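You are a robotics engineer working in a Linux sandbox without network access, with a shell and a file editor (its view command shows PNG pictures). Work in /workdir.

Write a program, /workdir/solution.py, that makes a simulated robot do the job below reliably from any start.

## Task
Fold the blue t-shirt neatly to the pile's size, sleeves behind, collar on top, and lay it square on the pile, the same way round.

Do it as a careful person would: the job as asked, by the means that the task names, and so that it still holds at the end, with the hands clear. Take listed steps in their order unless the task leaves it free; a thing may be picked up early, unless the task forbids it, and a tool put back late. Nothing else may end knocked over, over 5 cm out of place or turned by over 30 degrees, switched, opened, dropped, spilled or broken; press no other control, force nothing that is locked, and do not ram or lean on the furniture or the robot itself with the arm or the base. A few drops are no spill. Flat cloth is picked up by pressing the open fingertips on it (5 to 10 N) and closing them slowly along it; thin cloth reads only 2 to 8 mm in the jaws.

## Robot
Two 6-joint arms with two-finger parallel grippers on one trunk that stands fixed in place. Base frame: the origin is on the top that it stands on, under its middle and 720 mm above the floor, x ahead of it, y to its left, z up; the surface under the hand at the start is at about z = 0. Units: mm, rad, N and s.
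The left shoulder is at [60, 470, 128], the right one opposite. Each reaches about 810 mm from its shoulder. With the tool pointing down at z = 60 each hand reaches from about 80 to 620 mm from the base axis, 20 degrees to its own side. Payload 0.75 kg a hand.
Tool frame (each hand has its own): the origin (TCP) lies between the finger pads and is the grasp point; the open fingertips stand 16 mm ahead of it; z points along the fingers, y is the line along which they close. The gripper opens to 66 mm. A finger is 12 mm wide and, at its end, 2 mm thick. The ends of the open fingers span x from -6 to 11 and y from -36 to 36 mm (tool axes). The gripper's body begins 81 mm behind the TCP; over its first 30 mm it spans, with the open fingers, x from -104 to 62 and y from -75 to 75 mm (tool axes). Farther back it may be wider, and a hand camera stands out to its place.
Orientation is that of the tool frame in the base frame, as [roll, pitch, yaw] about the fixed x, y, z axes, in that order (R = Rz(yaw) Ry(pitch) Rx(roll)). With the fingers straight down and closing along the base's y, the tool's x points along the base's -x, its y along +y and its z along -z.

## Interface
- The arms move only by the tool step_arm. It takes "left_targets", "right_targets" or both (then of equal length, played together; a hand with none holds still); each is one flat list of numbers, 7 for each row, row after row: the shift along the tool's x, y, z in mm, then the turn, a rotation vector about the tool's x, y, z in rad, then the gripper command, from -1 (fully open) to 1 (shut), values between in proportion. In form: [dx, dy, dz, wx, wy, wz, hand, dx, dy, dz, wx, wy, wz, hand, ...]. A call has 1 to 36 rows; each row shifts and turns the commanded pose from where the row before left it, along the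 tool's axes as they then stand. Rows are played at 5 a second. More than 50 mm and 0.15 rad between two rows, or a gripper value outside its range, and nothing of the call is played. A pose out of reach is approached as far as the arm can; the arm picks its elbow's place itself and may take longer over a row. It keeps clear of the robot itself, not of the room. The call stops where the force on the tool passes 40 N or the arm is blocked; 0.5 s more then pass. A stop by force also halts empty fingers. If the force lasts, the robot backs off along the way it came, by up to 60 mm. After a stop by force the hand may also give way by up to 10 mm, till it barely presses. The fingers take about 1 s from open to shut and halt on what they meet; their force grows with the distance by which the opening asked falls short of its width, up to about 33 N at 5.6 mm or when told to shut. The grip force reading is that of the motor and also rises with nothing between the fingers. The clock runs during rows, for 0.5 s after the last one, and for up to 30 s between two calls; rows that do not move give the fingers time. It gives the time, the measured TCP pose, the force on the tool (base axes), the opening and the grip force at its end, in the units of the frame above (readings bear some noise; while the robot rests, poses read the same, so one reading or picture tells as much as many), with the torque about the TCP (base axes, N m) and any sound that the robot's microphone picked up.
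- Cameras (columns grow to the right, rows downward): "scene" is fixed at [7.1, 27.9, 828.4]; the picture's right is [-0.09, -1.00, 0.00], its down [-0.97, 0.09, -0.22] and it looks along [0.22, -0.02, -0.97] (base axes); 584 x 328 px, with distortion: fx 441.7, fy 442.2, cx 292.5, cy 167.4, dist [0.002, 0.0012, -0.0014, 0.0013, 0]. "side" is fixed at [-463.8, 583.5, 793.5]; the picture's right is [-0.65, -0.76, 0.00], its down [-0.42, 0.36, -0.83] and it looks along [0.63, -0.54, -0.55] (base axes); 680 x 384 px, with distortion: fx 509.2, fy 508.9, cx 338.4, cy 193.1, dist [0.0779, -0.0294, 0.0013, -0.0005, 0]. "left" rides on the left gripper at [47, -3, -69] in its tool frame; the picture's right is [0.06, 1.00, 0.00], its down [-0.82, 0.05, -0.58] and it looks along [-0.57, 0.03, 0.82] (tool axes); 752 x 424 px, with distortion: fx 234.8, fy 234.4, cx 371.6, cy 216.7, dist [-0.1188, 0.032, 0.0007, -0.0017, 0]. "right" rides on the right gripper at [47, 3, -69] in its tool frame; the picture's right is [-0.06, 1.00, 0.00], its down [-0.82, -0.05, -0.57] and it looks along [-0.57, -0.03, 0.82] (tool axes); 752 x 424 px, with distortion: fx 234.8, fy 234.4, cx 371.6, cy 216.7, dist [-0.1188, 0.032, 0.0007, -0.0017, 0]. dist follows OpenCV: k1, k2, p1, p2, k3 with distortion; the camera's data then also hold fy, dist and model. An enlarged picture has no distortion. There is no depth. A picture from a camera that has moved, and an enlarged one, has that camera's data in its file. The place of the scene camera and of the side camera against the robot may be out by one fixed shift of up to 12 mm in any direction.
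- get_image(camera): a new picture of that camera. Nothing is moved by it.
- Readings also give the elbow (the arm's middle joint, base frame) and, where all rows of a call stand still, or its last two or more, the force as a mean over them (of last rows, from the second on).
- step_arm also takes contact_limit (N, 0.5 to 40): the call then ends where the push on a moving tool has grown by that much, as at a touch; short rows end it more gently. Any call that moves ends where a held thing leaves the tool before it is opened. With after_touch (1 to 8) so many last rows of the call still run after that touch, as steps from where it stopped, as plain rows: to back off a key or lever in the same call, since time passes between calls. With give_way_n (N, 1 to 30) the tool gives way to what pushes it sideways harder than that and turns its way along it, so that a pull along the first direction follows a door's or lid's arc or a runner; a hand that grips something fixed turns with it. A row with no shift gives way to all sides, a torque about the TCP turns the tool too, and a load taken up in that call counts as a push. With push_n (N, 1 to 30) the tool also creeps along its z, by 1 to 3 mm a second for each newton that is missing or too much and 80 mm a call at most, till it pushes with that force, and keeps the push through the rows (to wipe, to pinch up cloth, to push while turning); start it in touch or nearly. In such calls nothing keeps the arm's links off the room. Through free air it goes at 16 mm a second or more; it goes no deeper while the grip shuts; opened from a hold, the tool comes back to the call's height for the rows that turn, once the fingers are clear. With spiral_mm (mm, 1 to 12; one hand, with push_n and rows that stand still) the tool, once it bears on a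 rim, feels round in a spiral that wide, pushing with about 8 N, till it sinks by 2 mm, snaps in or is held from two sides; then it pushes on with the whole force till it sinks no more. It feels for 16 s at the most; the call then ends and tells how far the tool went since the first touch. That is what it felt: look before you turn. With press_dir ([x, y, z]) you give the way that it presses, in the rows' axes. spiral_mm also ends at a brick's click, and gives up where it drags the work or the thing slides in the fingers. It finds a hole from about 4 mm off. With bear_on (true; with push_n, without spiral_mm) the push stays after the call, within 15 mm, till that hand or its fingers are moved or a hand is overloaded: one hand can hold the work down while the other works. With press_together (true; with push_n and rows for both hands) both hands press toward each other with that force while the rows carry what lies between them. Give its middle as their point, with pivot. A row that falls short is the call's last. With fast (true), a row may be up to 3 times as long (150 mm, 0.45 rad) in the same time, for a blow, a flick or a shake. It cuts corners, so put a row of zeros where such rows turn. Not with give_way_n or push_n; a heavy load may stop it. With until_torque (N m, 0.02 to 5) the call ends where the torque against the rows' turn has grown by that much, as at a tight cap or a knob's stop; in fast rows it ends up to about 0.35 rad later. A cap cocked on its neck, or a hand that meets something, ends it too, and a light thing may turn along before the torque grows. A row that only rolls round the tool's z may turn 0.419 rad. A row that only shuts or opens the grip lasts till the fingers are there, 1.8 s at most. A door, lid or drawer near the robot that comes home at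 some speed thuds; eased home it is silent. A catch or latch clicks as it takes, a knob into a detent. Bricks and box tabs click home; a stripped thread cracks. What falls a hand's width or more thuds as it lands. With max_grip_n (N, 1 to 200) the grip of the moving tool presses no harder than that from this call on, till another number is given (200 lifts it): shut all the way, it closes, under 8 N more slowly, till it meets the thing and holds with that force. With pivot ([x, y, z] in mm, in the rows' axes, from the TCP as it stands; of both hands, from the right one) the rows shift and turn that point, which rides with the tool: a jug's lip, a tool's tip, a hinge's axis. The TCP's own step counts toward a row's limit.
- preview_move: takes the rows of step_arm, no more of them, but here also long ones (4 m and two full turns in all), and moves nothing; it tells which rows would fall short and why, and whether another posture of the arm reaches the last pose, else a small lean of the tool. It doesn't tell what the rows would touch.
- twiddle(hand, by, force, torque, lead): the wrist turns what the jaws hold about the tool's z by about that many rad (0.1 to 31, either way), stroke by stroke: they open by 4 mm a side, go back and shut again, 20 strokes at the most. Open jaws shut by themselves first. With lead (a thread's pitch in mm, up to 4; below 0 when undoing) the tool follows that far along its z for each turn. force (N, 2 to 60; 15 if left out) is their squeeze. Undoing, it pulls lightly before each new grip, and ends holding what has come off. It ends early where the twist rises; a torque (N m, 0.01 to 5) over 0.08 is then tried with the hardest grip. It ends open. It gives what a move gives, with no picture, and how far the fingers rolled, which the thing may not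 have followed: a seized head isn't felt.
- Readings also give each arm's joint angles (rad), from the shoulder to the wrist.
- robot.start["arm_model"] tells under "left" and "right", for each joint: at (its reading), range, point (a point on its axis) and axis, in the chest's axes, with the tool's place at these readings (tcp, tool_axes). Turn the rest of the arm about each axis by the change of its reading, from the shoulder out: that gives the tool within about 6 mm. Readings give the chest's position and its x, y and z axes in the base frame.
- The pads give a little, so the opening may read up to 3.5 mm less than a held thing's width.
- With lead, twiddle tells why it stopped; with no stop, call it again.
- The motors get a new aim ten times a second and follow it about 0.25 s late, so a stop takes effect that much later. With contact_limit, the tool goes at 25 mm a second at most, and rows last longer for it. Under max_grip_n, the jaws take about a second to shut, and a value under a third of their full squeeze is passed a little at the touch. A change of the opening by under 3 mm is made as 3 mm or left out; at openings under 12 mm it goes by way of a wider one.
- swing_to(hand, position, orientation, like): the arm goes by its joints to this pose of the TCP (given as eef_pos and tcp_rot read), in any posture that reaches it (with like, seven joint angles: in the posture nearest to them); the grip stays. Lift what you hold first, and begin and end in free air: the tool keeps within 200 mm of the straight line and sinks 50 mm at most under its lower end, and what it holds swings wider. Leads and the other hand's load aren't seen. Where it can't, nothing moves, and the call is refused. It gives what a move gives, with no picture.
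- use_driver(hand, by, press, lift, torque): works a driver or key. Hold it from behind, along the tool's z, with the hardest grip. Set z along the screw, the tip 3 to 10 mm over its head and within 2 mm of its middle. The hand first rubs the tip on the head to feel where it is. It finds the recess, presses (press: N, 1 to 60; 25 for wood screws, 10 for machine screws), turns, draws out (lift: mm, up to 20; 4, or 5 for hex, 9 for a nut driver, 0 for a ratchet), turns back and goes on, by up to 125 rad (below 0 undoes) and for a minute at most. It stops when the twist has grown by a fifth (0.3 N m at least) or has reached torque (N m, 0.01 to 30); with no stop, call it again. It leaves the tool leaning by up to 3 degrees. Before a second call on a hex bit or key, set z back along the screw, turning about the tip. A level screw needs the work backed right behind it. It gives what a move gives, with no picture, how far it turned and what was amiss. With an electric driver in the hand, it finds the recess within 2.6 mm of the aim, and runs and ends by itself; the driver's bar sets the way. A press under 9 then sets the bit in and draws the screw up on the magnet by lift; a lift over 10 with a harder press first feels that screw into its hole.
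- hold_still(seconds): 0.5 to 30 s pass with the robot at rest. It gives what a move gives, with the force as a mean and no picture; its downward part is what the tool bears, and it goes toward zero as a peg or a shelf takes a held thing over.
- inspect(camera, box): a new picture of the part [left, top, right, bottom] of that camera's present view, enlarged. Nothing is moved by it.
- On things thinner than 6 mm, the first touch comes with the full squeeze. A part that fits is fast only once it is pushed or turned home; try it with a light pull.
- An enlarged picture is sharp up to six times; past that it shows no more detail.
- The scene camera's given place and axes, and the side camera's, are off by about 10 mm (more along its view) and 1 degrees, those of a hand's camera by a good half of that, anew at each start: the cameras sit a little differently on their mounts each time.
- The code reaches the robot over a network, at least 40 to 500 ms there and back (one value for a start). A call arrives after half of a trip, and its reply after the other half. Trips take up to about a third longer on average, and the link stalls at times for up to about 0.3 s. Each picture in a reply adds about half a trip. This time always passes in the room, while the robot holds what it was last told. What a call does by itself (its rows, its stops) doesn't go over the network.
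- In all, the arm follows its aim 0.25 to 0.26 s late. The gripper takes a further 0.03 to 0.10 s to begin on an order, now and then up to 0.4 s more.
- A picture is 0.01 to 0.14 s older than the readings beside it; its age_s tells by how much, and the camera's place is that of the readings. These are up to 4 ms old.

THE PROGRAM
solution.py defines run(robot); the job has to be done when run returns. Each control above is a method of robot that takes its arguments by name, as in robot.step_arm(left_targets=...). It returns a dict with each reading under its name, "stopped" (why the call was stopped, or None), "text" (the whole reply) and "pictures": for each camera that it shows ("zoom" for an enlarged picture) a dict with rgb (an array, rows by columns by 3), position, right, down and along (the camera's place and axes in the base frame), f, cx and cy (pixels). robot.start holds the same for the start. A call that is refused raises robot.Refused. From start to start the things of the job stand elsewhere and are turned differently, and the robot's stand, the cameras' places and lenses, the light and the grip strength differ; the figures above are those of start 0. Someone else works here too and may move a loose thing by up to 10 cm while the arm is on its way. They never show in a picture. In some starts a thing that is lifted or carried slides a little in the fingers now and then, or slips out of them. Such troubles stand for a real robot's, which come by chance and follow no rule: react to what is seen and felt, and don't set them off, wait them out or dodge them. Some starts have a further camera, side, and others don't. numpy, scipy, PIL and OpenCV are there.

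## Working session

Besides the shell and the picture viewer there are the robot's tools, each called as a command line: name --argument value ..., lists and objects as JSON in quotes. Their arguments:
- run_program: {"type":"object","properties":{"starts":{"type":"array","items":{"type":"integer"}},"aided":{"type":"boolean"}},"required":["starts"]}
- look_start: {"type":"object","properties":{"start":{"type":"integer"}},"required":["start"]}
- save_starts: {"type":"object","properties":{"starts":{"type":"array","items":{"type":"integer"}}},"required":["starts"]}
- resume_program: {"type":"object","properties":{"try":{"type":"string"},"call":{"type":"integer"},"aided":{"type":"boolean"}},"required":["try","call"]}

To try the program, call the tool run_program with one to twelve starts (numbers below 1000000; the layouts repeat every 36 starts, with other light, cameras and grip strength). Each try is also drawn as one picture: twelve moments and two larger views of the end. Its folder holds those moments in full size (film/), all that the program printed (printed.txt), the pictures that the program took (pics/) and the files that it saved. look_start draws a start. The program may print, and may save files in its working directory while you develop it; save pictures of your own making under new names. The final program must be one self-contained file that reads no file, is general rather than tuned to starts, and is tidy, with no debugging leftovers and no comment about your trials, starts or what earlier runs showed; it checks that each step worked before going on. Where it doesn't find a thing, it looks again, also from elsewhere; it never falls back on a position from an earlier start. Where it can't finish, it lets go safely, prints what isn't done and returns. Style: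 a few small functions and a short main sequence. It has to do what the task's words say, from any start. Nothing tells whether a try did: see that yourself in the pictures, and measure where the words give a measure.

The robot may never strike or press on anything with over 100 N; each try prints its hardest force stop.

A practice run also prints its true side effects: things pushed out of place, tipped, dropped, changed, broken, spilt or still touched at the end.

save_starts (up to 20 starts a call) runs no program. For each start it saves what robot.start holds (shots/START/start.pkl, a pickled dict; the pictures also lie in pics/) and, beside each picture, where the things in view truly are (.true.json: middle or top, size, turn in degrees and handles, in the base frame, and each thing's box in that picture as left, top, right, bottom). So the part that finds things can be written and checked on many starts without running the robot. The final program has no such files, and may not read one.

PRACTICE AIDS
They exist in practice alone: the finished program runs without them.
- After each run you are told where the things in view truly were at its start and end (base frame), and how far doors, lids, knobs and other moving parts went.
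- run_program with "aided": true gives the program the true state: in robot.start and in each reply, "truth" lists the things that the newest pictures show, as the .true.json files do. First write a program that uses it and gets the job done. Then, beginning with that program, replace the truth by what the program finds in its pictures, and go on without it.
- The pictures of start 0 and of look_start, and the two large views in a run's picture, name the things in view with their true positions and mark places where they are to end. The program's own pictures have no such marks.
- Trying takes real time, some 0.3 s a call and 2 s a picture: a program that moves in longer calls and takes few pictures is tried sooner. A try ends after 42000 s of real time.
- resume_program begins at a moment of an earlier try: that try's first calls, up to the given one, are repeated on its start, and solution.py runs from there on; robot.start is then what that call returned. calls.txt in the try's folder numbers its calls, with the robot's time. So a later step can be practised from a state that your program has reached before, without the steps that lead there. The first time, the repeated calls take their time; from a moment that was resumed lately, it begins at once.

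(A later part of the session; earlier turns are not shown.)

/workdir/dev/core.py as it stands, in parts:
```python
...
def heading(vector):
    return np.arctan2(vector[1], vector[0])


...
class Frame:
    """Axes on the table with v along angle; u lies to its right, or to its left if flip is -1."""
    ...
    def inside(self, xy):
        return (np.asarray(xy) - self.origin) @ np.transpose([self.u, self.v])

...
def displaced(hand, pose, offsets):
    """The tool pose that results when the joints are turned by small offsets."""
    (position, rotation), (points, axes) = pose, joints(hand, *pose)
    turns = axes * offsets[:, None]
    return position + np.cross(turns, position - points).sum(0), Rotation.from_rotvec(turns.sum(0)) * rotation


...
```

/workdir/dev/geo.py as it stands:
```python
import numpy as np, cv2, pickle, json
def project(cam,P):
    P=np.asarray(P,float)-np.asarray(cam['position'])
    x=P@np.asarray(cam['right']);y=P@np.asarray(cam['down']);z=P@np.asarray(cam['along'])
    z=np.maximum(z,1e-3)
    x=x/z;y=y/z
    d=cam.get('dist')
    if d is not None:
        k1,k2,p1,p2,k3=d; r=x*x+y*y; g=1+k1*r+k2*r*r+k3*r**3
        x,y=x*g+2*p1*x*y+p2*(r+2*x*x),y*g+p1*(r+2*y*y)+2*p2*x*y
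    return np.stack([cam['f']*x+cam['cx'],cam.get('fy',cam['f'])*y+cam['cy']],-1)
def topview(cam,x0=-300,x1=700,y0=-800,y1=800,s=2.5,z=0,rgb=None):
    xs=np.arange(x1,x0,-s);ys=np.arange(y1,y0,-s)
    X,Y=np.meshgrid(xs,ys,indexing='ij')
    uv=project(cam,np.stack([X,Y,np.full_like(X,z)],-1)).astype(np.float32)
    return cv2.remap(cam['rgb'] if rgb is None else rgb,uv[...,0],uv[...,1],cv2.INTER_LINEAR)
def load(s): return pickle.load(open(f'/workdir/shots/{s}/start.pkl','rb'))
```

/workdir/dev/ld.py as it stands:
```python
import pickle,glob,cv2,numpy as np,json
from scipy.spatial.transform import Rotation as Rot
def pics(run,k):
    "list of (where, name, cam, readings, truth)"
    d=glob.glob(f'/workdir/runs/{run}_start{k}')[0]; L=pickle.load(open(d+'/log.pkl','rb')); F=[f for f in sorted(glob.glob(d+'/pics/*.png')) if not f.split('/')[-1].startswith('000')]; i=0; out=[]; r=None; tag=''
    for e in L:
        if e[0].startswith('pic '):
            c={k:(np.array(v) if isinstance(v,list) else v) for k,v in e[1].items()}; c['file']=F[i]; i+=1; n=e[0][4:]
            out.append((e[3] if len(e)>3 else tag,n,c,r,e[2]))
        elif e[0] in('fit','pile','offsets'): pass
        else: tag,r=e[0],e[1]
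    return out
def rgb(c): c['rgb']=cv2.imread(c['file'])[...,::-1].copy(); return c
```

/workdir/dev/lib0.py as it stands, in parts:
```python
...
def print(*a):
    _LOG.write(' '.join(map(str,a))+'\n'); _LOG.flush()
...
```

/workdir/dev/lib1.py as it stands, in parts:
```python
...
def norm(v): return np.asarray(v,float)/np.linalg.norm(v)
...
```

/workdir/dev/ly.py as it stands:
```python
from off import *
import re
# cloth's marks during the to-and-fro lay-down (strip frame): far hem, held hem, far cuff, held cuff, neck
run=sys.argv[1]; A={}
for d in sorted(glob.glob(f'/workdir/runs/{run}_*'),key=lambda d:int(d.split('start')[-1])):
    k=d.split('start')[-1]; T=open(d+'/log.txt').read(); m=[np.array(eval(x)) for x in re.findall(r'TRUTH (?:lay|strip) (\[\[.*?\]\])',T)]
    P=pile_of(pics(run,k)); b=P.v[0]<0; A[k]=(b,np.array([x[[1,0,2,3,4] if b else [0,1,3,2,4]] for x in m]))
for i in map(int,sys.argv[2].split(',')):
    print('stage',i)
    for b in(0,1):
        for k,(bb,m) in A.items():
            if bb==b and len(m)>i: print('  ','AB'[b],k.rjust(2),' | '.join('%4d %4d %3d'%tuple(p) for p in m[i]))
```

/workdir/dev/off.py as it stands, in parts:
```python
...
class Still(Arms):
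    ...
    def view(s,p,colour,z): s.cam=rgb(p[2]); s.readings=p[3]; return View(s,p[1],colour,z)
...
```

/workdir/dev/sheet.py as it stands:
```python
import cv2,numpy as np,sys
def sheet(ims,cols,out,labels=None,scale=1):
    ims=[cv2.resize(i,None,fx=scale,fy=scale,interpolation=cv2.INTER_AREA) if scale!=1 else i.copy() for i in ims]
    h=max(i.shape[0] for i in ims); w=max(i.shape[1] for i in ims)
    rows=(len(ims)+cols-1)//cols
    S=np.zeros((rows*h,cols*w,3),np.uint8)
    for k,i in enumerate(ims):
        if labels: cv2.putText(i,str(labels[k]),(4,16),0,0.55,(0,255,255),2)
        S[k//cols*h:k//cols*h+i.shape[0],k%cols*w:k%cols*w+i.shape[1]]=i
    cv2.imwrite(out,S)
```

```bash
cd /workdir/dev; for r in 034 035 036; do echo == $r; python3 ly.py $r 1,2,5 | cut -c1-110; done; grep -h "^errors" ../runs/03[456]_*/log.txt | head -40
```

```text
== 034
stage 1
   A 111   44  434  44 |   37  432 253 |   91  108   7 |   46   90 162 |   32    9 200
   A 123   55  429  53 |   49  435 236 |   76  115   1 |   42   91 138 |    9   10 209
   A 127    8  419  43 |   23  420 235 |   68  106   1 |   43   80 153 |    3    1 202
   A 129   28  424  44 |   38  435 246 |   89  105   1 |   53   87 154 |   23    7 204
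   A 132   24  426  43 |   33  432 232 |   71   98   1 |   50   86 146 |   28    5 205
   A 178   21  430  46 |   44  428 238 |   74  107   1 |   40   93 155 |    5   11 208
   A 216   44  422  42 |   44  426 241 |   77   97   1 |   50   86 156 |   17    4 207
   B 137   21  416  56 |   33  416 221 |   57  116   2 |   64   69 169 |   13    4 200
   B 140   13  409  54 |   36  420 237 |   72   84   1 |   55   70 151 |   40   -2 217
   B 141   29  429  63 |   44  423 227 |   66  106   1 |   60   77 146 |   27    6 212
   B 149   24  432  69 |   44  412 229 |   54  111   1 |   45   80 166 |   32    8 211
   B 154   41  425  58 |   40  420 223 |   66  109   1 |   57   76 160 |   22    4 209
stage 2
   A 111  -11  436   2 |  -95  431 137 |   84  113   9 |  -81   89  45 | -100    7  84
   A 123   -3  426   3 |  -77  436 122 |   68  113   3 |  -87   89  21 | -118   11  95
   A 127  -37  417   2 | -103  419 119 |   63  102   4 |  -87   76  50 | -126    2 100
   A 129  -26  422   2 |  -92  433 134 |   75  104   5 |  -83   83  46 | -113    6  99
   A 132  -29  427   2 |  -93  430 118 |   69   96   4 |  -81   80  38 | -117    5  99
   A 178  -42  430   2 |  -85  429 124 |   62  105   4 |  -87   91  45 | -129   13  99
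   A 216  -12  423   2 |  -88  427 126 |   72   97   5 |  -84   84  45 | -112    4  99
   B 137  -44  420   2 |  -96  416 111 |   49  120   1 |  -80   68  56 |  -98    0  89
   B 140  -58  412   2 |  -93  422 128 |   67   89   6 |  -67   72  38 |  -88   -2 103
   B 141  -51  424   2 |  -87  424 109 |   58  106   6 |  -72   78  34 | -105    4 101
   B 149  -71  427   2 |  -85  416 110 |   49  110   2 |  -89   78  51 | -100    6  97
   B 154  -45  427   2 |  -88  420 110 |   61  109   4 |  -66   75  50 | -107    3  98
stage 5
   A 111   -1  438   2 |   77  430   6 |   83  112   8 |  -13   92  17 |    2   12   2
   A 123   11  434   2 |   59  436   2 |   76  113   1 |  -54  102  17 |   -3   11   2
   A 127  -30  415   2 |   40  422   2 |   64  100   1 |  -11   78  17 |   10    0   2
   A 129  -21  421   2 |   60  430   2 |   77  100   1 |    0   83  15 |   16    4   2
   A 132  -26  426   2 |   38  429   2 |   76   97   1 |  -32   78  15 |   17    4   2
   A 178  -27  436   2 |   55  432   2 |   61  103   1 |  -27  100  19 |   -8   18   2
   A 216   -3  428   2 |   66  432   1 |   72   95   1 |    4   87  16 |   13    8   2
   B 137  -25  426   2 |   46  421   2 |   55  122   1 |  -48   76  17 |  -20    5   3
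   B 140  -48  411   2 |   47  417   2 |   77   95   1 |  -40   66  14 |   26    0   2
   B 141  -52  424   2 |   22  426   2 |   68  110   2 |  -60   72  10 |    0    7   2
   B 149  -63  427   2 |   28  423   2 |   57  115   1 |  -36   77  24 |   -1   14   2
   B 154  -28  429   2 |   35  423   2 |   63  110   1 |  -49   78  13 |   -7    7   2
== 035
stage 1
   A 147   61  422  46 |   52  425 255 |   79   98   1 |   40   87 156 |   10    5 208
   A 159   42  425  44 |   46  426 247 |   68  105   1 |   51   84 160 |   21    7 211
   A 168   41  423  43 |   38  432 233 |   67  104   1 |   41   86 148 |   17    7 211
   A 214   34  425  47 |   41  432 236 |   67  104   1 |   46   87 150 |   18    6 208
   A 252   42  426  48 |   40  429 236 |   76  106   1 |   39   82 155 |   14    6 211
   B 126   27  429  66 |   47  412 229 |   54  106   1 |   52   78 164 |   37    6 215
   B 134   18  419  53 |   42  426 222 |   57  100   1 |   71   76 153 |   20    5 218
   B 153   29  417  51 |   41  426 232 |   70   98   3 |   61   81 166 |   21    3 207
   B 173   24  417  41 |   23  405 241 |   51   85   1 |   53   72 161 |    3    8 218
   B 176   33  415  47 |   47  416 223 |   72   95   1 |   79   74 167 |   23    3 217
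   B 177   44  419  56 |   47  425 224 |   49   92   1 |   53   71 140 |   14    6 226
   B 185   11  421  51 |   41  420 215 |   50  108   1 |   57   80 178 |   24    5 205
stage 2
   A 147  -14  422   2 |  -81  423 140 |   75   97   5 |  -89   84  39 | -116    3  95
   A 159   -9  425   4 |  -88  426 132 |   66  100   2 |  -85   83  46 | -119   10 101
   A 168  -26  430   2 |  -92  433 119 |   64  101   3 |  -84   86  31 | -119   10  95
   A 214  -32  426   2 |  -90  434 119 |   60  101   2 |  -89   87  30 | -124    9  90
   A 252  -35  429   2 |  -90  429 123 |   69  104   2 |  -85   82  43 | -116    6  99
   B 126  -65  426   2 |  -83  414 110 |   51  106   2 |  -78   74  50 |  -97    4 103
   B 134  -52  425   2 |  -86  423 123 |   52  105   4 |  -59   77  40 |  -97    2 105
   B 153  -58  418   2 |  -89  425 126 |   64  102   5 |  -78   80  49 | -104   -1  92
   B 173  -39  422   2 | -107  406 137 |   46   89   3 |  -79   74  47 | -125    8 104
   B 176  -45  421   2 |  -87  420 118 |   61  104   3 |  -55   80  53 |  -99    2 104
   B 177  -27  420   2 |  -82  426 112 |   43   94   5 |  -77   74  27 | -113    5 112
   B 185  -66  429   2 |  -87  422 114 |   49  108   2 |  -77   84  65 | -104    5  93
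stage 5
   A 147  -15  421   2 |   97  416   2 |   78   95   1 |  -19   84  13 |   19    3   2
   A 159   -1  428   2 |   97  421   2 |   67  100   1 |   -3   81  15 |   11   10   2
   A 168  -24  425   2 |   43  430   1 |   65  101   1 |  -45   81   9 |   17    5   2
   A 214  -24  425   2 |   45  430   2 |   60  101   1 |  -44   86  14 |    7    8   2
   A 252  -31  431   2 |   35  432   4 |   73  104   1 |  -47   82  11 |    2    8   2
   B 126  -51  426   2 |   28  425   2 |   62  115   1 |  -37   82  18 |   15   19   2
   B 134  -33  426   2 |   37  426   2 |   54  106   1 |  -47   80  17 |   13    7   2
   B 153  -44  417   2 |   33  424   2 |   75  103   1 |  -48   81  10 |   -5    1   2
   B 173  -22  429   1 |   77  405  11 |   53   96   1 |  -45   87  12 |   -8    9   2
   B 176  -36  419   2 |   44  420   2 |   62  104   1 |  -14   66  12 |   23    2   2
   B 177  -20  422   2 |   46  428   2 |   44   94   1 |  -56   81   9 |   12    5   2
   B 185  -52  432   2 |   19  419   2 |   52  110   1 |  -21   75  18 |  -13    9   2
== 036
stage 1
   A 222   24  434  45 |   38  434 237 |   61  112   1 |   57   86 146 |   22   15 202
   A 223   30  429  50 |   43  434 240 |   74  102   1 |   50   91 141 |   14   12 213
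   A 224   15  427  46 |   40  433 236 |   80  117   6 |   39   84 151 |   16   11 206
   A 230   14  427  39 |   49  426 245 |   75  106   1 |   50   96 148 |   26   11 211
   A 238   25  436  45 |   49  433 247 |   91  117   7 |   47   89 157 |   21   16 198
   A 251   21  430  44 |   43  437 248 |   76  109   1 |   52   92 157 |   24    7 210
   B 221   16  427  69 |   43  418 224 |   62  116   1 |   59   88 175 |   25    7 211
   B 227   29  417  50 |   43  419 225 |   71   91   2 |   38   69 154 |   28   -1 213
   B 236  -13  415  64 |   31  411 222 |   53  102   1 |   66   81 155 |   30    5 217
   B 243   37  426  55 |   42  425 234 |   67  108   2 |   49   89 172 |   28    4 211
   B 246   14  408  38 |   54  406 232 |   68   81   2 |   51   68 164 |   29   -2 211
   B 249   27  431  70 |   42  422 225 |   53  107   1 |   60   78 149 |   22    6 216
stage 2
   A 222  -44  432   2 |  -90  433 123 |   60  112   1 |  -75   82  31 | -118   18  89
   A 223  -22  429   2 |  -89  435 125 |   67  102   5 |  -78   89  29 | -119   10 101
   A 224  -34  424   2 |  -90  433 121 |   64  111   7 |  -81   80  47 | -113    9 103
   A 230  -20  429   2 |  -80  426 130 |   68  104   5 |  -87   93  34 | -109   11  98
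   A 238  -21  437   2 |  -81  434 134 |   82  118   8 |  -84   88  44 | -106   18  91
   A 251  -23  431   2 |  -86  434 137 |   73  103   2 |  -83   88  41 | -111    8  99
   B 221  -74  428   2 |  -88  421 115 |   55  117   2 |  -74   90  61 | -106    7  98
   B 227  -46  419   2 |  -88  422 114 |   63   94   3 |  -86   70  43 | -101    1 103
   B 236  -97  414   2 | -100  411 111 |   47  103   4 |  -68   78  43 | -101    2 107
   B 243  -31  426   2 |  -84  425 122 |   63  107   4 |  -81   87  58 | -102    5 100
   B 246   -6  410   2 |  -78  409 121 |   63   83   4 |  -77   73  53 | -105   -3  98
   B 249  -48  430   2 |  -88  423 112 |   51  107   3 |  -72   80  35 |  -93    7 104
stage 5
   A 222  -29  431   2 |   40  427   2 |   68  113   1 |  -29   80  20 |    3   14   2
   A 223  -15  423   2 |   51  426   2 |   76   99   1 |  -42   85   6 |   29    5   2
   A 224  -23  429   2 |   46  429   2 |   69  106   1 |  -47   84  10 |    0   10   2
   A 230  -18  430   2 |   83  420   1 |   72  102   1 |  -37   93  11 |   19   12   2
   A 238  -15  437   2 |   70  434   2 |   89  109   1 |    3   91  15 |    7   18   2
   A 251  -23  427   2 |   55  430   2 |   75  102   1 |  -20   83  10 |   21    7   2
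   B 221  -59  426   2 |   14  421   2 |   57  119   1 |  -35   97   9 |   -9   13   2
   B 227  -46  417   2 |   39  417   2 |   64   96   1 |  -21   75   6 |   24    1   2
   B 236  -88  411   2 |    4  422   2 |   56  106   1 |  -46   75  16 |   17    7   2
   B 243  -14  428   1 |   60  426   3 |   67  108   1 |  -23   90   7 |   13    7   2
   B 246    2  414   1 |   72  414   2 |   68   90   1 |  -13   78   6 |   15    2   2
   B 249  -40  431   2 |   29  427   2 |   54  109   1 |  -59   81  16 |    4    8   2
errors {'right': np.float64(2.0), 'left': np.float64(6.0)}
errors {'right': np.float64(-20.0), 'left': np.float64(9.0)}
errors {'right': np.float64(10.0), 'left': np.float64(-2.0)}
errors {'right': np.float64(6.0), 'left': np.float64(-2.0)}
errors {'right': np.float64(9.0), 'left': np.float64(-7.0)}
errors {'right': np.float64(-12.0), 'left': np.float64(15.0)}
errors {'right': np.float64(5.0), 'left': np.float64(-4.0)}
errors {'right': np.float64(-11.0), 'left': np.float64(-16.0)}
errors {'right': np.float64(-7.0), 'left': np.float64(-14.0)}
errors {'right': np.float64(-10.0), 'left': np.float64(-2.0)}
errors {'right': np.float64(-5.0), 'left': np.float64(-12.0)}
errors {'right': np.float64(5.0), 'left': np.float64(5.0)}
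errors {'right': np.float64(-3.0), 'left': np.float64(-20.0)}
errors {'right': np.float64(0.0), 'left': np.float64(0.0)}
errors {'right': np.float64(11.0), 'left': np.float64(-1.0)}
errors {'right': np.float64(-8.0), 'left': np.float64(-13.0)}
errors {'right': np.float64(2.0), 'left': np.float64(1.0)}
errors {'right': np.float64(7.0), 'left': np.float64(-4.0)}
errors {'right': np.float64(-6.0), 'left': np.float64(7.0)}
errors {'right': np.float64(7.0), 'left': np.float64(6.0)}
errors {'right': np.float64(-12.0), 'left': np.float64(5.0)}
errors {'right': np.float64(-12.0), 'left': np.float64(-18.0)}
errors {'right': np.float64(6.0), 'left': np.float64(-6.0)}
errors {'right': np.float64(-7.0), 'left': np.float64(-14.0)}
errors {'right': np.float64(-10.0), 'left': np.float64(-20.0)}
errors {'right': np.float64(3.0), 'left': np.float64(-6.0)}
errors {'right': np.float64(13.0), 'left': np.float64(-8.0)}
errors {'right': np.float64(-7.0), 'left': np.float64(-7.0)}
errors {'right': np.float64(17.0), 'left': np.float64(-2.0)}
errors {'right': np.float64(10.0), 'left': np.float64(9.0)}
errors {'right': np.float64(2.0), 'left': np.float64(-20.0)}
errors {'right': np.float64(11.0), 'left': np.float64(4.0)}
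errors {'right': np.float64(5.0), 'left': np.float64(-2.0)}
errors {'right': np.float64(9.0), 'left': np.float64(20.0)}
errors {'right': np.float64(-8.0), 'left': np.float64(-14.0)}
errors {'right': np.float64(11.0), 'left': np.float64(-6.0)}
```

```bash
cd /workdir/dev; python3 tb.py 034 035 036; python3 kc.py core.py
```

```text
  run     k     A     n    wF    wN   w2F   w2N    uF    uN    zF    zN  span stret   top   mid  hemF  hemN cuffF cuffN  neck foldF foldN    w0    ws  open   dhF   dhN dneck  ztop
   36   222     1     1   6.6   7.5   5.7   7.0   -38    35    15    12    70     9   181   173   -24    46   -29    68     2    70    76   153   165    26    28   -43   -35    88
   34   123     1     1   6.6   6.3   6.6   6.3   -41    39    15    19    77     7   175   175     0    47   -46    84    10    81    69   105   181    27    14    -8     7    83
   34   137     0     1   5.5   6.0   5.3   5.8   -43    42    14    14    82     4   174   179   -32    39   -52    50    20   101    67   169   193    27    -5   -27   -22    89
   36   223     1     1   5.4   6.9   5.1   6.2   -37    39    10    14    74     5   184   167    -7    59   -57    62     8    71    87   158   183    27    19   -33    -1    84
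   35   153     0     1   8.0   8.0   6.8   6.1   -43    40    14    12    81     9   159   176   -39    37   -83    41    -3    82    87   168   186    28    -6   -13     3    80
   36   236     0     1   5.6   5.9   5.0   5.6   -40    40    11     9    76     9   184   169   -23    69   -50    54    -3    86    91   168   189    28    11   -39   -13    83
   34   111     1     1   7.0   6.2   6.5   6.0   -42    43    11    11    82     6   180   180   -15    64   -24    71    -8    85    85   167   191    28    23    -4    16    84
   34   132     1     1   8.0   7.0   6.2   6.8   -39    40    14    10    76     8   181   171   -22    42   -45    63     0    85    77   169   194    28     7     2     9    82
   34   141     0     1   6.4   7.3   5.1   6.8   -38    38    13    10    73     7   150   162   -41    33   -80    50    -8    88    70   161   192    28    -5     1    14    80
   34   154     0     1   5.8   5.5   5.2   5.5   -38    39    12    10    74     8   158   162   -34    30   -67    45     1    67    78   162   202    28    11    -5     1    82
   35   177     0     1   6.1   5.4   5.8   5.4   -41    40    12    11    77     7   181   174   -45    21   -53    47   -23    75    81   173   202    28     1    15    -7    87
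   36   224     1     1   5.9   5.9   5.3   5.6   -40    40    12    11    77     7   180   169   -13    56   -44    72     1    89    77     0     0    28    10    -9    13    80
   34   140     0     1   5.9   5.9   5.9   5.9   -41    38    12     6    76     8   178   166   -49    46   -67    51   -12    75    96   172   215    30   -14    13    -9    78
   34   149     0     1   4.8   7.0   4.8   5.9   -41    40    14     9    78     5   176   170   -49    42   -62    32     1   110    80   187   204    30    24   -12    -4    85
   34   178     1     1   6.1   6.5   6.1   5.8   -44    39    16    10    80     2   185   179   -25    57   -26    62    -7    87    91   175   195    30    17   -42    13    79
   34   216     1     1   6.7   6.1   6.5   5.9   -50    51    16     9    97     8   186   190   -17    52   -10    58    -1   100    79   163   203    30    15   -17    10    80
   35   134     0     1   6.4   7.1   6.0   5.8   -40    38    10     7    75     8   184   167   -41    28   -58    43   -17    89    85   180   198    30    -7    13    13    84
   35   168     1     1   6.9   5.9   6.4   5.7   -40    39    14    10    77     9   183   174   -22    44   -53    57     6    88    81   179   192    30    11     6    -8    81
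   35   252     1     1   7.2   7.4   6.4   6.6   -43    44    15    10    84     2   180   177   -20    45   -49    72    -3    96    83   178   199    30     8    -3    14    81
   36   221     0     1   5.3   6.7   5.0   6.2   -40    40    14     7    77     3   174   168   -34    39   -72    20    -4    91    78   179   201    30     5     4    10    83
   36   251     1     1   6.2   6.8   5.9   5.9   -43    45    10    11    85     8   188   181   -20    58   -36    60     1    88    91   179   200    30    11     7   -11    78
   34   127     1     1   6.8   6.5   6.1   6.3   -45    43    13     8    85     4   190   183   -37    33   -27    49    -7    95    83   184   206    31   -11    16     7    80
   34   129     1     1   6.6   6.9   5.5   6.6   -51    50    13    10    98     4   186   192   -24    58   -13    65     1    92    88   184   199    31    11   -22    -2    79
   35   126     0     1   5.3   7.0   5.0   6.2   -42    40    11    10    79     1   174   172   -58    21   -67    34   -13   103    79   186   188    31    -8    11    -7    81
   35   159     1     1   5.9   6.2   5.5   5.9   -48    47    13     8    92     7   189   186    -8    90   -12    58     1    86    85   185   206    31    29   -27    16    83
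   35   173     0     1   5.4   5.8   5.1   5.4   -45    44    12    14    85     6   186   182   -68    31   -53    45     6   109    71   183   194    31     7   -11   -10    82
   35   176     0     1   6.3   6.3   5.9   5.9   -46    40    12    11    83     6   187   178   -38    42   -54    23   -15    95    88   181   209    31    11   -26     9    82
   35   185     0     1   5.9   6.1   5.3   5.5   -40    40    13    10    77     7   175   171   -38    33   -64    11     3   100    81   183   203    31    44     5    -8    81
   36   230     1     1   6.5   6.5   6.1   6.1   -43    42    12    10    82     9   185   181   -25    75   -50    58     4    93    95   182   201    31    30   -20    -8    80
   36   238     1     1   7.5   6.4   6.0   5.8   -40    43    11     8    80    13   188   178   -18    67    -8    78    -6    79    89   173   206    31    22    17     0    82
   36   249     0     1   5.4   5.6   4.4   5.3   -40    39    12    10    76     4   181   173   -45    25   -64    49   -13    90    89   183   203    31   -17    13    20    82
   35   147     1     1   7.0   6.6   5.8   6.0   -45    48    11     9    90     3   189   185   -20    92   -35    64     2    94    92   190   201    32    17   -22    22    79
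   35   214     1     1   5.0   5.4   5.0   4.7   -43    38    13    12    78     4   185   178   -22    47   -50    55    -1    89    92   181   203    32    42   -12     9    81
   36   227     0     1   6.4   5.8   6.0   5.5   -52    52    13    13   102     5   193   193   -42    43   -49    37    -4    99    95   183   203    32     1     2    -6    79
   36   246     0     1   6.6   7.3   5.9   6.6   -53    52    10    16   102     7   188   198   -51    19   -49    32     4    88    96   188   228    32    -1    33    24    80
   36   243     0     2   4.7   6.1   4.3   5.4   -56    48    10    11   101     1   189   185   -67     6   -69    21   -13   119    82   200   221    34    25    23     4    84
 0 A n 86 | pitch 0.92 roll -0.23  0.52 d 0.06 yaw d 0.17 r 185 far 596 lean 0.47 0.52 | pitch 0.24 roll -1.04  0.28 d 0.18 yaw d 0.04 r 195 far 596 lean 1.05 1.12 | miss 0
 1 A n 87 | pitch 1.08 roll -0.24  0.53 d 0.05 yaw d 0.18 r 138 far 596 lean 0.47 0.52 | pitch 0.37 roll -1.02  0.84 d 0.21 yaw d 0.05 r 197 far 595 lean 1.05 1.11 | miss 0
 2 A n 84 | pitch 1.01 roll -0.24  0.52 d 0.06 yaw d 0.18 r 113 far 596 lean 0.47 0.52 | pitch 0.24 roll -1.03  0.38 d 0.13 yaw d 0.04 r 197 far 596 lean 1.05 1.12 | miss 0
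 3 A n 83 | pitch 0.92 roll -0.26  0.50 d 0.09 yaw d 0.19 r 105 far 576 lean 0.48 0.52 | pitch 0.30 roll -1.07 -0.26 d 0.28 yaw d 0.06 r 198 far 596 lean 1.08 1.40 | miss 2
 4 B n 89 | pitch 0.83 roll -0.38  0.48 d 0.10 yaw d 0.19 r 102 far 596 lean 0.47 0.52 | pitch 0.28 roll -0.33  0.97 d 0.27 yaw d 0.08 r 195 far 583 lean 0.97 1.10 | miss 0
 5 B n 98 | pitch 1.00 roll -0.81  0.62 d 0.19 yaw d 0.31 r  42 far 596 lean 0.70 0.76 | pitch 0.43 roll -1.09  0.94 d 0.25 yaw d 0.08 r 194 far 596 lean 0.97 1.14 | miss 0
 6 A n 84 | pitch 0.96 roll -0.24  0.51 d 0.06 yaw d 0.18 r 109 far 596 lean 0.47 0.52 | pitch 0.23 roll -1.03  0.48 d 0.23 yaw d 0.05 r 197 far 596 lean 1.05 1.12 | miss 0
 7 A n 87 | pitch 1.05 roll -0.25  0.53 d 0.06 yaw d 0.17 r 142 far 595 lean 0.47 0.51 | pitch 0.42 roll -1.02  0.64 d 0.14 yaw d 0.04 r 198 far 596 lean 1.05 1.13 | miss 0
 8 A n 88 | pitch 1.11 roll -0.24  0.53 d 0.05 yaw d 0.18 r 144 far 596 lean 0.47 0.51 | pitch 0.45 roll -1.02  0.88 d 0.22 yaw d 0.05 r 197 far 596 lean 1.05 1.10 | miss 0
 9 B n 92 | pitch 0.77 roll -0.64  0.55 d 0.16 yaw d 0.21 r  91 far 596 lean 0.64 0.70 | pitch 0.28 roll -0.44  0.98 d 0.30 yaw d 0.09 r 194 far 573 lean 0.94 1.10 | miss 0
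10 B n 90 | pitch 0.96 roll -0.50  0.48 d 0.19 yaw d 0.36 r  53 far 596 lean 0.46 0.52 | pitch 0.31 roll -0.25  1.01 d 0.20 yaw d 0.07 r 196 far 596 lean 1.03 1.12 | miss 0
11 B n 86 | pitch 0.85 roll -0.17  0.48 d 0.09 yaw d 0.18 r 105 far 596 lean 0.47 0.52 | pitch 0.56 roll  0.23  1.05 d 0.10 yaw d 0.07 r 196 far 596 lean 1.05 1.10 | miss 0
12 A n 80 | pitch 0.71 roll -0.34  0.38 d 0.08 yaw d 0.17 r 136 far 595 lean 0.46 0.52 | pitch 0.47 roll -1.13 -0.26 d 0.09 yaw d 0.05 r 198 far 596 lean 1.07 1.29 | miss 0
13 A n 90 | pitch 0.99 roll -0.24  0.53 d 0.05 yaw d 0.17 r 177 far 596 lean 0.47 0.52 | pitch 0.38 roll -1.02  1.07 d 0.31 yaw d 0.06 r 195 far 595 lean 1.01 1.10 | miss 0
14 A n 84 | pitch 0.94 roll -0.25  0.52 d 0.06 yaw d 0.17 r 110 far 594 lean 0.46 0.52 | pitch 0.29 roll -1.03  0.86 d 0.26 yaw d 0.06 r 198 far 596 lean 1.02 1.11 | miss 0
15 A n 81 | pitch 0.89 roll -0.24  0.50 d 0.08 yaw d 0.18 r 111 far 596 lean 0.47 0.52 | pitch 0.28 roll -1.05 -0.00 d 0.19 yaw d 0.05 r 197 far 595 lean 1.08 1.17 | miss 0
16 A n 83 | pitch 0.73 roll -0.24  0.46 d 0.08 yaw d 0.18 r 156 far 596 lean 0.48 0.52 | pitch 0.31 roll -1.12 -0.21 d 0.30 yaw d 0.06 r 197 far 595 lean 1.06 1.36 | miss 4
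17 A n 89 | pitch 1.09 roll -0.24  0.53 d 0.05 yaw d 0.17 r 152 far 596 lean 0.47 0.51 | pitch 0.48 roll -1.01  0.95 d 0.24 yaw d 0.06 r 197 far 596 lean 1.05 1.10 | miss 0
18 B n 87 | pitch 0.57 roll -0.64  0.62 d 0.14 yaw d 0.18 r 117 far 596 lean 0.71 0.76 | pitch 0.76 roll  0.23  1.11 d 0.08 yaw d 0.07 r 194 far 595 lean 1.05 1.09 | miss 0
19 A n 85 | pitch 0.76 roll -0.25  0.43 d 0.08 yaw d 0.17 r 133 far 590 lean 0.48 0.52 | pitch 0.19 roll -1.14  0.00 d 0.33 yaw d 0.07 r 198 far 596 lean 1.06 1.41 | miss 16
20 B n 88 | pitch 0.90 roll -0.44  0.48 d 0.17 yaw d 0.34 r  57 far 596 lean 0.46 0.52 | pitch 0.31 roll  0.19  1.03 d 0.28 yaw d 0.07 r 196 far 596 lean 1.04 1.10 | miss 0
21 A n 86 | pitch 0.75 roll -0.24  0.44 d 0.08 yaw d 0.17 r 161 far 595 lean 0.48 0.52 | pitch 0.17 roll -1.14 -0.10 d 0.29 yaw d 0.06 r 198 far 596 lean 1.03 1.39 | miss 39
22 A n 84 | pitch 0.91 roll -0.24  0.51 d 0.06 yaw d 0.18 r 124 far 596 lean 0.47 0.52 | pitch 0.25 roll -1.02  0.69 d 0.17 yaw d 0.05 r 197 far 595 lean 0.99 1.12 | miss 0
23 A n 79 | pitch 0.73 roll -0.68  0.35 d 0.10 yaw d 0.17 r 111 far 567 lean 0.46 0.52 | pitch 0.37 roll -1.04 -0.26 d 0.13 yaw d 0.05 r 198 far 596 lean 1.03 1.12 | miss 0
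24 A n 79 | pitch 0.81 roll -0.25  0.48 d 0.08 yaw d 0.17 r 118 far 585 lean 0.46 0.52 | pitch 0.27 roll -1.03  0.13 d 0.17 yaw d 0.05 r 198 far 596 lean 1.02 1.12 | miss 0
25 A n 87 | pitch 0.96 roll -0.26  0.52 d 0.05 yaw d 0.17 r 119 far 572 lean 0.47 0.51 | pitch 0.48 roll -1.03  1.03 d 0.26 yaw d 0.06 r 198 far 596 lean 1.05 1.10 | miss 0
26 B n 91 | pitch 0.89 roll -0.78  0.61 d 0.13 yaw d 0.18 r  87 far 596 lean 0.71 0.76 | pitch 0.27 roll -0.44  0.98 d 0.29 yaw d 0.08 r 194 far 574 lean 0.96 1.11 | miss 0
27 B n 88 | pitch 0.86 roll -0.41  0.45 d 0.08 yaw d 0.17 r 117 far 596 lean 0.47 0.52 | pitch 0.52 roll  0.23  0.99 d 0.11 yaw d 0.07 r 195 far 595 lean 1.05 1.10 | miss 0
28 B n 96 | pitch 1.12 roll -0.52  0.45 d 0.07 yaw d 0.16 r 136 far 596 lean 0.47 0.52 | pitch 0.32 roll -0.76  1.00 d 0.28 yaw d 0.06 r 196 far 595 lean 1.08 1.38 | miss 0
29 B n 88 | pitch 0.82 roll -0.39  0.48 d 0.12 yaw d 0.23 r  83 far 596 lean 0.47 0.52 | pitch 0.28 roll  0.03  1.07 d 0.33 yaw d 0.05 r 196 far 596 lean 1.05 1.10 | miss 0
30 B n 97 | pitch 1.06 roll -0.54  0.45 d 0.07 yaw d 0.16 r  97 far 596 lean 0.46 0.52 | pitch 0.35 roll -0.90  0.97 d 0.22 yaw d 0.06 r 195 far 595 lean 1.08 1.35 | miss 0
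31 B n 89 | pitch 0.84 roll -0.36  0.45 d 0.11 yaw d 0.21 r  91 far 596 lean 0.47 0.52 | pitch 0.30 roll -0.18  0.98 d 0.25 yaw d 0.09 r 195 far 592 lean 0.99 1.10 | miss 0
32 B n 91 | pitch 0.80 roll -0.76  0.59 d 0.21 yaw d 0.27 r  69 far 596 lean 0.70 0.76 | pitch 0.26 roll -0.85  0.97 d 0.31 yaw d 0.09 r 194 far 567 lean 0.99 1.11 | miss 0
33 B n 97 | pitch 0.90 roll -0.46  0.45 d 0.17 yaw d 0.36 r  52 far 596 lean 0.47 0.52 | pitch 0.49 roll -1.01  0.98 d 0.25 yaw d 0.08 r 196 far 595 lean 0.78 1.09 | miss 0
34 A n 85 | pitch 0.74 roll -0.34  0.64 d 0.07 yaw d 0.18 r 165 far 596 lean 0.58 0.64 | pitch 0.27 roll -1.01  0.71 d 0.20 yaw d 0.06 r 195 far 596 lean 0.91 1.10 | miss 0
35 A n 89 | pitch 1.09 roll -0.24  0.53 d 0.05 yaw d 0.18 r 155 far 596 lean 0.47 0.51 | pitch 0.41 roll -1.02  0.94 d 0.23 yaw d 0.05 r 197 far 596 lean 1.05 1.10 | miss 0
```

```bash
cd /workdir/dev; cat > hp.py <<'EOF'
from off import *
import re
# hem pinch against the true hem corner, and how the hem hangs afterwards
R=[]
for run in sys.argv[1:]:
  for d in sorted(glob.glob(f'/workdir/runs/{run}_*'),key=lambda d:int(d.split('start')[-1])):
    k=d.split('start')[-1]; L=pickle.load(open(d+'/log.pkl','rb')); T=open(d+'/log.txt').read()
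    P=Frame(*[e[1:] for e in L if e[0]=='pile'][-1]); b=P.v[0]<0; O=[e[1] for e in L if e[0]=='offsets'][-1]
    I=[i for i,e in enumerate(L) if e[0].endswith('press_and_shut') and e[0].startswith('take')]
    I=[i for i in I[1:] if L[i][2]['left'][6]==0 and L[i][2]['right'][6]==0]
    j=[i for i,e in enumerate(L) if e[0].startswith('lay_collar')][0]; i=[i for i in I if i<j][-1]
    pic=[e for e in L[:i] if e[0]=='pic left' and e[2] and any('blue' in t['name'] for t in e[2])][-1]
    t=[t for t in pic[2] if 'blue' in t['name']][0]; c=np.array(t['own_corners'])[:2,:2]; c=c[np.argsort(c[:,1])]
    fit=[e for e in L[:i] if e[0]=='fit'][-1]; F=Frame(fit[1],fit[2],fit[3])
    r=L[i][1]; p,Rr=displaced('left',(np.array(r['left_eef_pos']),Rotation.from_euler('xyz',r['left_tcp_rot'])),O['left'])
    tips=p+Rr.apply((0,0,12)); y=Rr.apply((0,1,0)); f=Rr.apply((0,0,1))
    m=[np.array(eval(x)) for x in re.findall(r'TRUTH (?:lay|strip) (\[\[.*?\]\])',T)]; m=np.array([x[[1,0,2,3,4] if b else [0,1,3,2,4]] for x in m])
    yy=np.array([y[:2]@F.u,y[:2]@F.v]); yy*=np.sign(yy[0])
    R.append((b,k,*F.inside(c[0]),*F.inside(c[1]),*F.inside(tips[:2]),tips[2],np.degrees(heading(yy)),np.degrees(np.arcsin(y[2]*np.sign(y[:2]@F.u))),np.degrees(np.arccos(-f[2])),np.linalg.norm(tips[:2]-(60,470)),10*r['left_gripper_width'],m[1,0,2],m[1,1,2],(m[1,1,2]-m[1,0,2])/2,m[1,1,1],m[2,0,0]))
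print('  k   | corner | other | tips u v z | yaw cross tilt reach w | zfar zheld Ueff vheld land')
for r in sorted(R,key=lambda r:(r[0],r[-3])): print('AB'[int(r[0])],r[1].rjust(3),' '.join('%5d'%x for x in r[2:]))
EOF
python3 hp.py 034 035 036
```

```text
  k   | corner | other | tips u v z | yaw cross tilt reach w | zfar zheld Ueff vheld land
A 123   160   433  -136   417    96   396     9     0     0    14   429    43    53   236    91   435    -3
A 252   152   427  -136   431    96   395     9     0     0    14   445    47    48   236    94   429   -35
A 132   155   425  -145   405    97   396     7     0     0    14   447    68    43   232    94   432   -29
A 214   159   427  -142   400    99   396     7     0     0    14   448    36    47   236    94   432   -32
A 168   156   424  -143   401    96   395     7     0     0    15   438    39    43   233    95   432   -26
A 223   160   419  -140   403    96   395     7     0     0    14   445    37    50   240    95   434   -22
A 224   156   429  -144   421    95   395     6     0     0    14   439    40    46   236    95   433   -34
A 127   148   393  -138   371    98   396     5     0     0    14   437    39    43   235    96   420   -37
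A 178   153   422  -140   407    99   396     8     0     0    14   440    44    46   238    96   428   -42
A 222   162   428  -138   387    98   396     5     0     0    14   436    48    45   237    96   434   -44
A 216   156   431  -141   421    97   395    12     0     0    14   452    38    42   241    99   426   -12
A 129   154   430  -144   406    96   394     7     0     0    15   440    36    44   246   101   435   -26
A 238   155   429  -143   414    97   396     6     0     0    14   446    41    45   247   101   433   -21
A 159   154   428  -145   430    97   395     8     0     0    15   449    43    44   247   101   426    -9
A 251   154   429  -142   397    98   396     7     0     0    15   442    34    44   248   102   437   -23
A 230   144   427  -144   412    96   395     7     0     0    15   439    38    39   245   103   426   -20
A 111   144   418  -142   418    99   396     8     0     0    14   442    42    44   253   104   432   -11
A 147   154   428  -144   401    97   396     8     0     0    14   452    39    46   255   104   425   -14
B 221   142   428  -152   410    99   398     4    29     0    13   589    36    69   224    77   418   -74
B 249   141   427  -139   417   101   397     5    35     0    14   596    36    70   225    77   422   -48
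B 236   140   413  -151   403   100   395     5    36     0    14   602    34    64   222    79   411   -97
B 149   141   425  -153   423   100   398     5    33     0    14   595    33    69   229    80   412   -71
B 126   137   433  -136   440   100   399     4    40     0    12   593    45    66   229    81   412   -65
B 141   143   427  -149   418   101   399     6    24     0    13   591    44    63   227    82   423   -51
B 185   143   425  -151   411    99   399     5    33     1    13   592    32    51   215    82   420   -66
B 137   140   414  -143   414   101   397     9    37     0    14   604    30    56   221    82   416   -44
B 154   144   419   -98   415   102   398     6    35     1    15   600    32    58   223    82   420   -45
B 177   145   425  -145   427   100   400     7    27     0    14   592    32    56   224    84   425   -27
B 134   141   425  -141   402    98   400     4    26     0    11   573    46    53   222    84   426   -52
B 227   142   422  -146   428   100   395     9    43     0    16   612    32    50   225    87   419   -46
B 176   146   424  -143   422   100   399     6    12     1    12   573    32    47   223    88   416   -45
B 243   134   440  -113   434   102   397     7    47     0    15   607    32    55   234    89   425   -31
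B 153   140   427  -139   423   100   397     9     9     1    13   566    38    51   232    90   426   -58
B 140   147   422  -138   418   104   398     3     4     2    12   568    35    54   237    91   420   -58
B 246   142   425  -144   408    99   398    13    28     0    12   582    45    38   232    97   406    -6
B 173   136   418  -152   405   101   397    11    43     0    15   607    35    41   241   100   405   -39
```

```bash
cd /workdir/dev; cat off.py | head -40; ls ../runs/036_start224/pics | tail -14; python3 - <<'EOF'
import cv2,glob,numpy as np
P=sorted(glob.glob('/workdir/runs/036_start224/pics/*.png'))[-6:]
I=[cv2.resize(cv2.imread(p),(600,338)) for p in P]
for i,p in zip(I,P): cv2.putText(i,p.split('/')[-1],(5,20),0,.6,(0,0,255),2)
cv2.imwrite('/workdir/dev/view/a.png' if glob.glob('/workdir/dev/view') else '/workdir/view/a.png',np.vstack([np.hstack(I[:3]),np.hstack(I[3:])]))
EOF
ls -d /workdir/view /workdir/dev/view
```

```text
"offline helpers: a stand-in for Arms that serves saved pictures"
import json,pickle,glob,time,sys
exec(open('/workdir/dev/core.py').read())
from ld import pics,rgb
from geo import load
from sheet import sheet
np.set_printoptions(suppress=True,precision=1,linewidth=200)
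class Still(Arms):
    "serves saved pictures: s.view(p,colour,z)"
    def __init__(s): s.robot=s; s.offsets={h:np.zeros(8) for h in HANDS}; s.mounts={h:[] for h in HANDS}
    def get_image(s,camera): return {'pictures':{camera:s.cam}}
    def view(s,p,colour,z): s.cam=rgb(p[2]); s.readings=p[3]; return View(s,p[1],colour,z)
def things(k): return json.load(open(f'/workdir/shots/{k}/pics/000_scene.true.json'))['things']
def true_heap(k):
    t=[t for t in things(k) if 'blue' in t['name']][0]; A,B=np.array(t['own_corners'][2:])[:,:2]; return Frame(A,heading(B-A)+np.pi/2)
def true_pile(k):
    T=sorted([t for t in things(k%36) if 'folded' in t['name']],key=lambda t:-t['centre'][2])
    if T and T[0]['centre'][2]>25: return Frame(T[0]['centre'][:2],np.radians(T[0]['yaw']+90))
def pile_of(P):
    for p in P:
        T=sorted([t for t in p[4] or [] if 'folded' in t['name']],key=lambda t:-t['centre'][2])
        if T and T[0]['centre'][2]>25: return Frame(T[0]['centre'][:2],np.radians(T[0]['yaw']+90))
def rect(c,F,z,half=150,cell=1):
    xy=F.at(square(half,cell)*(1,-1)); px=project(c,np.concatenate([xy,np.full_like(xy[...,:1],z)],-1)).astype(np.float32)
    return cv2.remap(c['rgb'][...,::-1],px,None,cv2.INTER_LINEAR)
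124_left.json
124_left.png
129_right.json
129_right.png
150_right.json
150_right.png
153_scene.json
153_scene.png
154_side.json
154_side.png
156_right.json
156_right.png
159_left.json
159_left.png
/workdir/viewls: cannot access '/workdir/dev/view': No such file or directory
```

View /workdir/view/a.png

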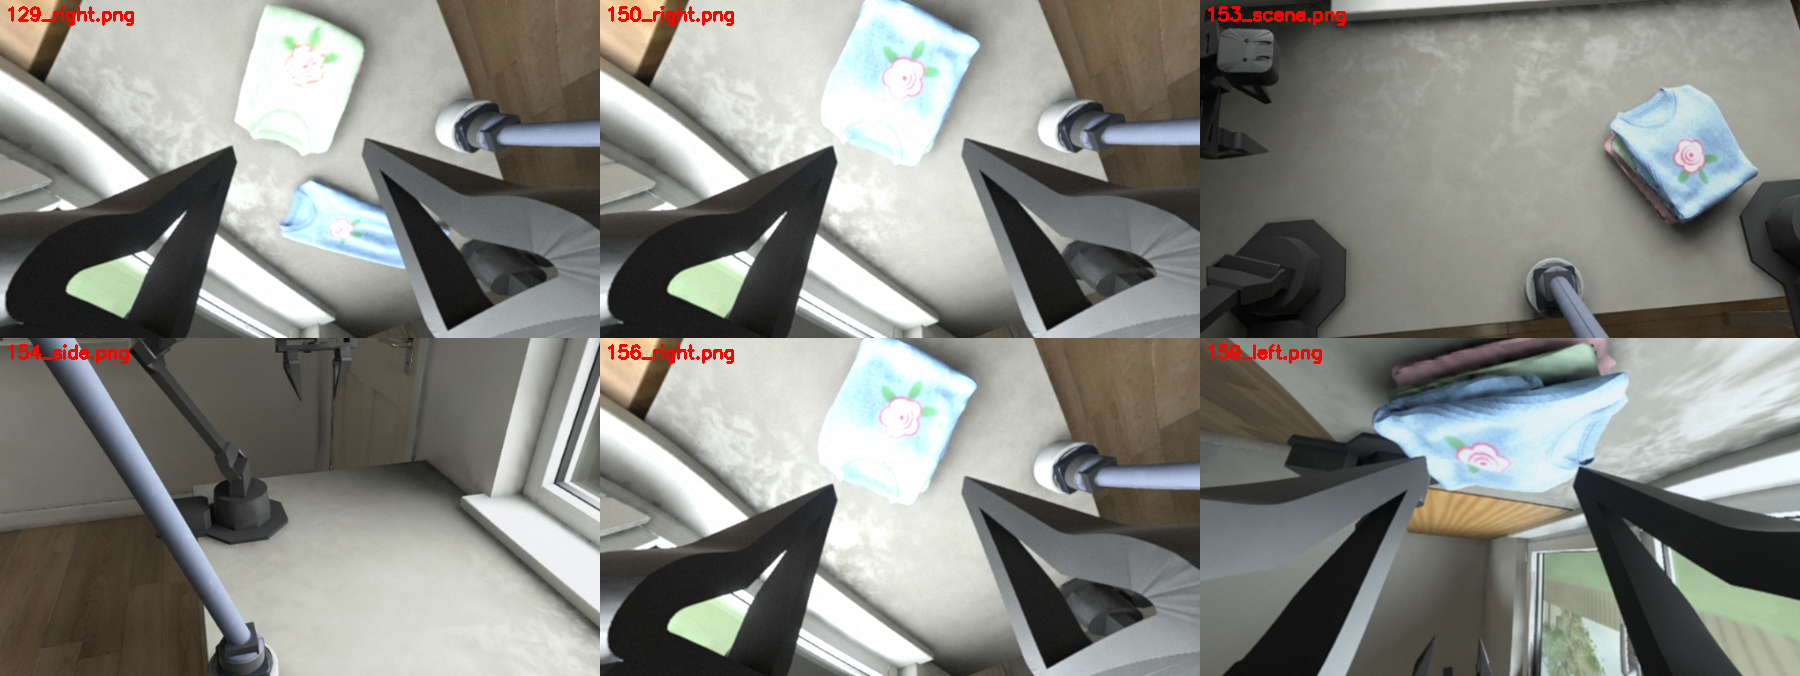

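```bash
cd /workdir/dev; cat ld.py; cat pk.py; cat > t1.py <<'EOF'
from off import *
P=pics('036','224'); print([(p[0],p[1]) for p in P[-7:]])
S=Still(); I=[]
for p in (P[-7],P[-6],P[-5],P[-2]):
    v=S.view(p,blue,57); rgb=v.rgb
    r,g,b=np.log(rgb+12).transpose(2,0,1); b,g,white=b-r,g-r,rgb.min(2)
    glare=white>0.8*np.percentile(white,99.9); table=(np.abs(b+.12)<.24)&(np.abs(g-.42*b)<.08)&(white>50)&~glare
    print(np.percentile(b[table],35),np.percentile(g[table],35),np.percentile(b,[90,99,99.9]))
    im=v.picture['rgb'][...,::-1].copy(); im[v.evidence>0]=im[v.evidence>0]*[1,.3,.3]; I.append(im)
cv2.imwrite('/workdir/view/a.png',np.vstack([np.hstack(I[:2]),np.hstack(I[2:])]))
EOF
python3 t1.py
```

```text
import pickle,glob,cv2,numpy as np,json
from scipy.spatial.transform import Rotation as Rot
def pics(run,k):
    "list of (where, name, cam, readings, truth)"
    d=glob.glob(f'/workdir/runs/{run}_start{k}')[0]; L=pickle.load(open(d+'/log.pkl','rb')); F=[f for f in sorted(glob.glob(d+'/pics/*.png')) if not f.split('/')[-1].startswith('000')]; i=0; out=[]; r=None; tag=''
    for e in L:
        if e[0].startswith('pic '):
            c={k:(np.array(v) if isinstance(v,list) else v) for k,v in e[1].items()}; c['file']=F[i]; i+=1; n=e[0][4:]
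            out.append((e[3] if len(e)>3 else tag,n,c,r,e[2]))
        elif e[0] in('fit','pile','offsets'): pass
        else: tag,r=e[0],e[1]
    return out
def rgb(c): c['rgb']=cv2.imread(c['file'])[...,::-1].copy(); return c
from off import *
import re
# packet's outline from the last overhead picture, in the true pile frame
def packet(run,k):
    d=f'/workdir/runs/{run}_start{k}'; P=pics(run,k); L=pickle.load(open(d+'/log.pkl','rb')); S=Still(); O=[e[1] for e in L if e[0]=='offsets']
    if O: S.offsets=O[-1]
    Q=[p for p in P if ('_finish' in p[0] or 'check_result' in p[0]) and p[1] in HANDS]
    if not Q: return
    Q=[p for p in Q if '_finish' in p[0]] or Q
    for p in P[2:16]:
        if p[1]==Q[0][1]: S.view(p,blue,0)
    F=pile_of(P[::-1]) or Frame(*[e[1:] for e in L if e[0]=='pile'][-1]); V=S.view(Q[0],blue,55)
    E=np.array([[edge(V,F.at((0,v)),s*F.u) for s in(-1,1)] for v in(-85,-40,0,40,60,78)])
    ends=[edge(V,F.at((0,0)),-F.v),edge(V,F.at((0,0)),F.v)]
    return E,ends,F
if __name__=='__main__':
  for run in sys.argv[1:]:
    for d in sorted(glob.glob(f'/workdir/runs/{run}_*'),key=lambda d:int(d.split('start')[-1])):
        k=d.split('start')[-1]; r=packet(run,k)
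        if not r: continue
        E,ends,F=r; T=open(d+'/log.txt').read(); w=[int(float(x)) for x in re.findall(r'WIDTH ([\d.]+)',T)]
        print(run,k.rjust(3),'AB'[int(F.v[0]<0)],'strip',[w[1],w[4],w[3]] if len(w)>4 else w,'widths',E.sum(1).astype(int),'extent',E.max(0).astype(int),int(E.max(0).sum()),'ends',np.int32(ends),int(sum(ends)))
[('measure_strip.middle_across.look_down', 'left'), ('check_pile.look_at_pile', 'right'), ('check_result.look_at_pile', 'right'), ('_finish._tell', 'scene'), ('_finish._tell', 'side'), ('_finish.look_at_pile', 'right'), ('_finish.look_at_pile', 'left')]
0.0025674812 0.032217503 [0.4 0.5 0.5]
-0.035983253 0.0063056946 [0.  0.3 0.4]
-0.036990453 0.005103588 [0.  0.2 0.3]
-0.037909172 0.0047811028 [0.  0.2 0.3]
```

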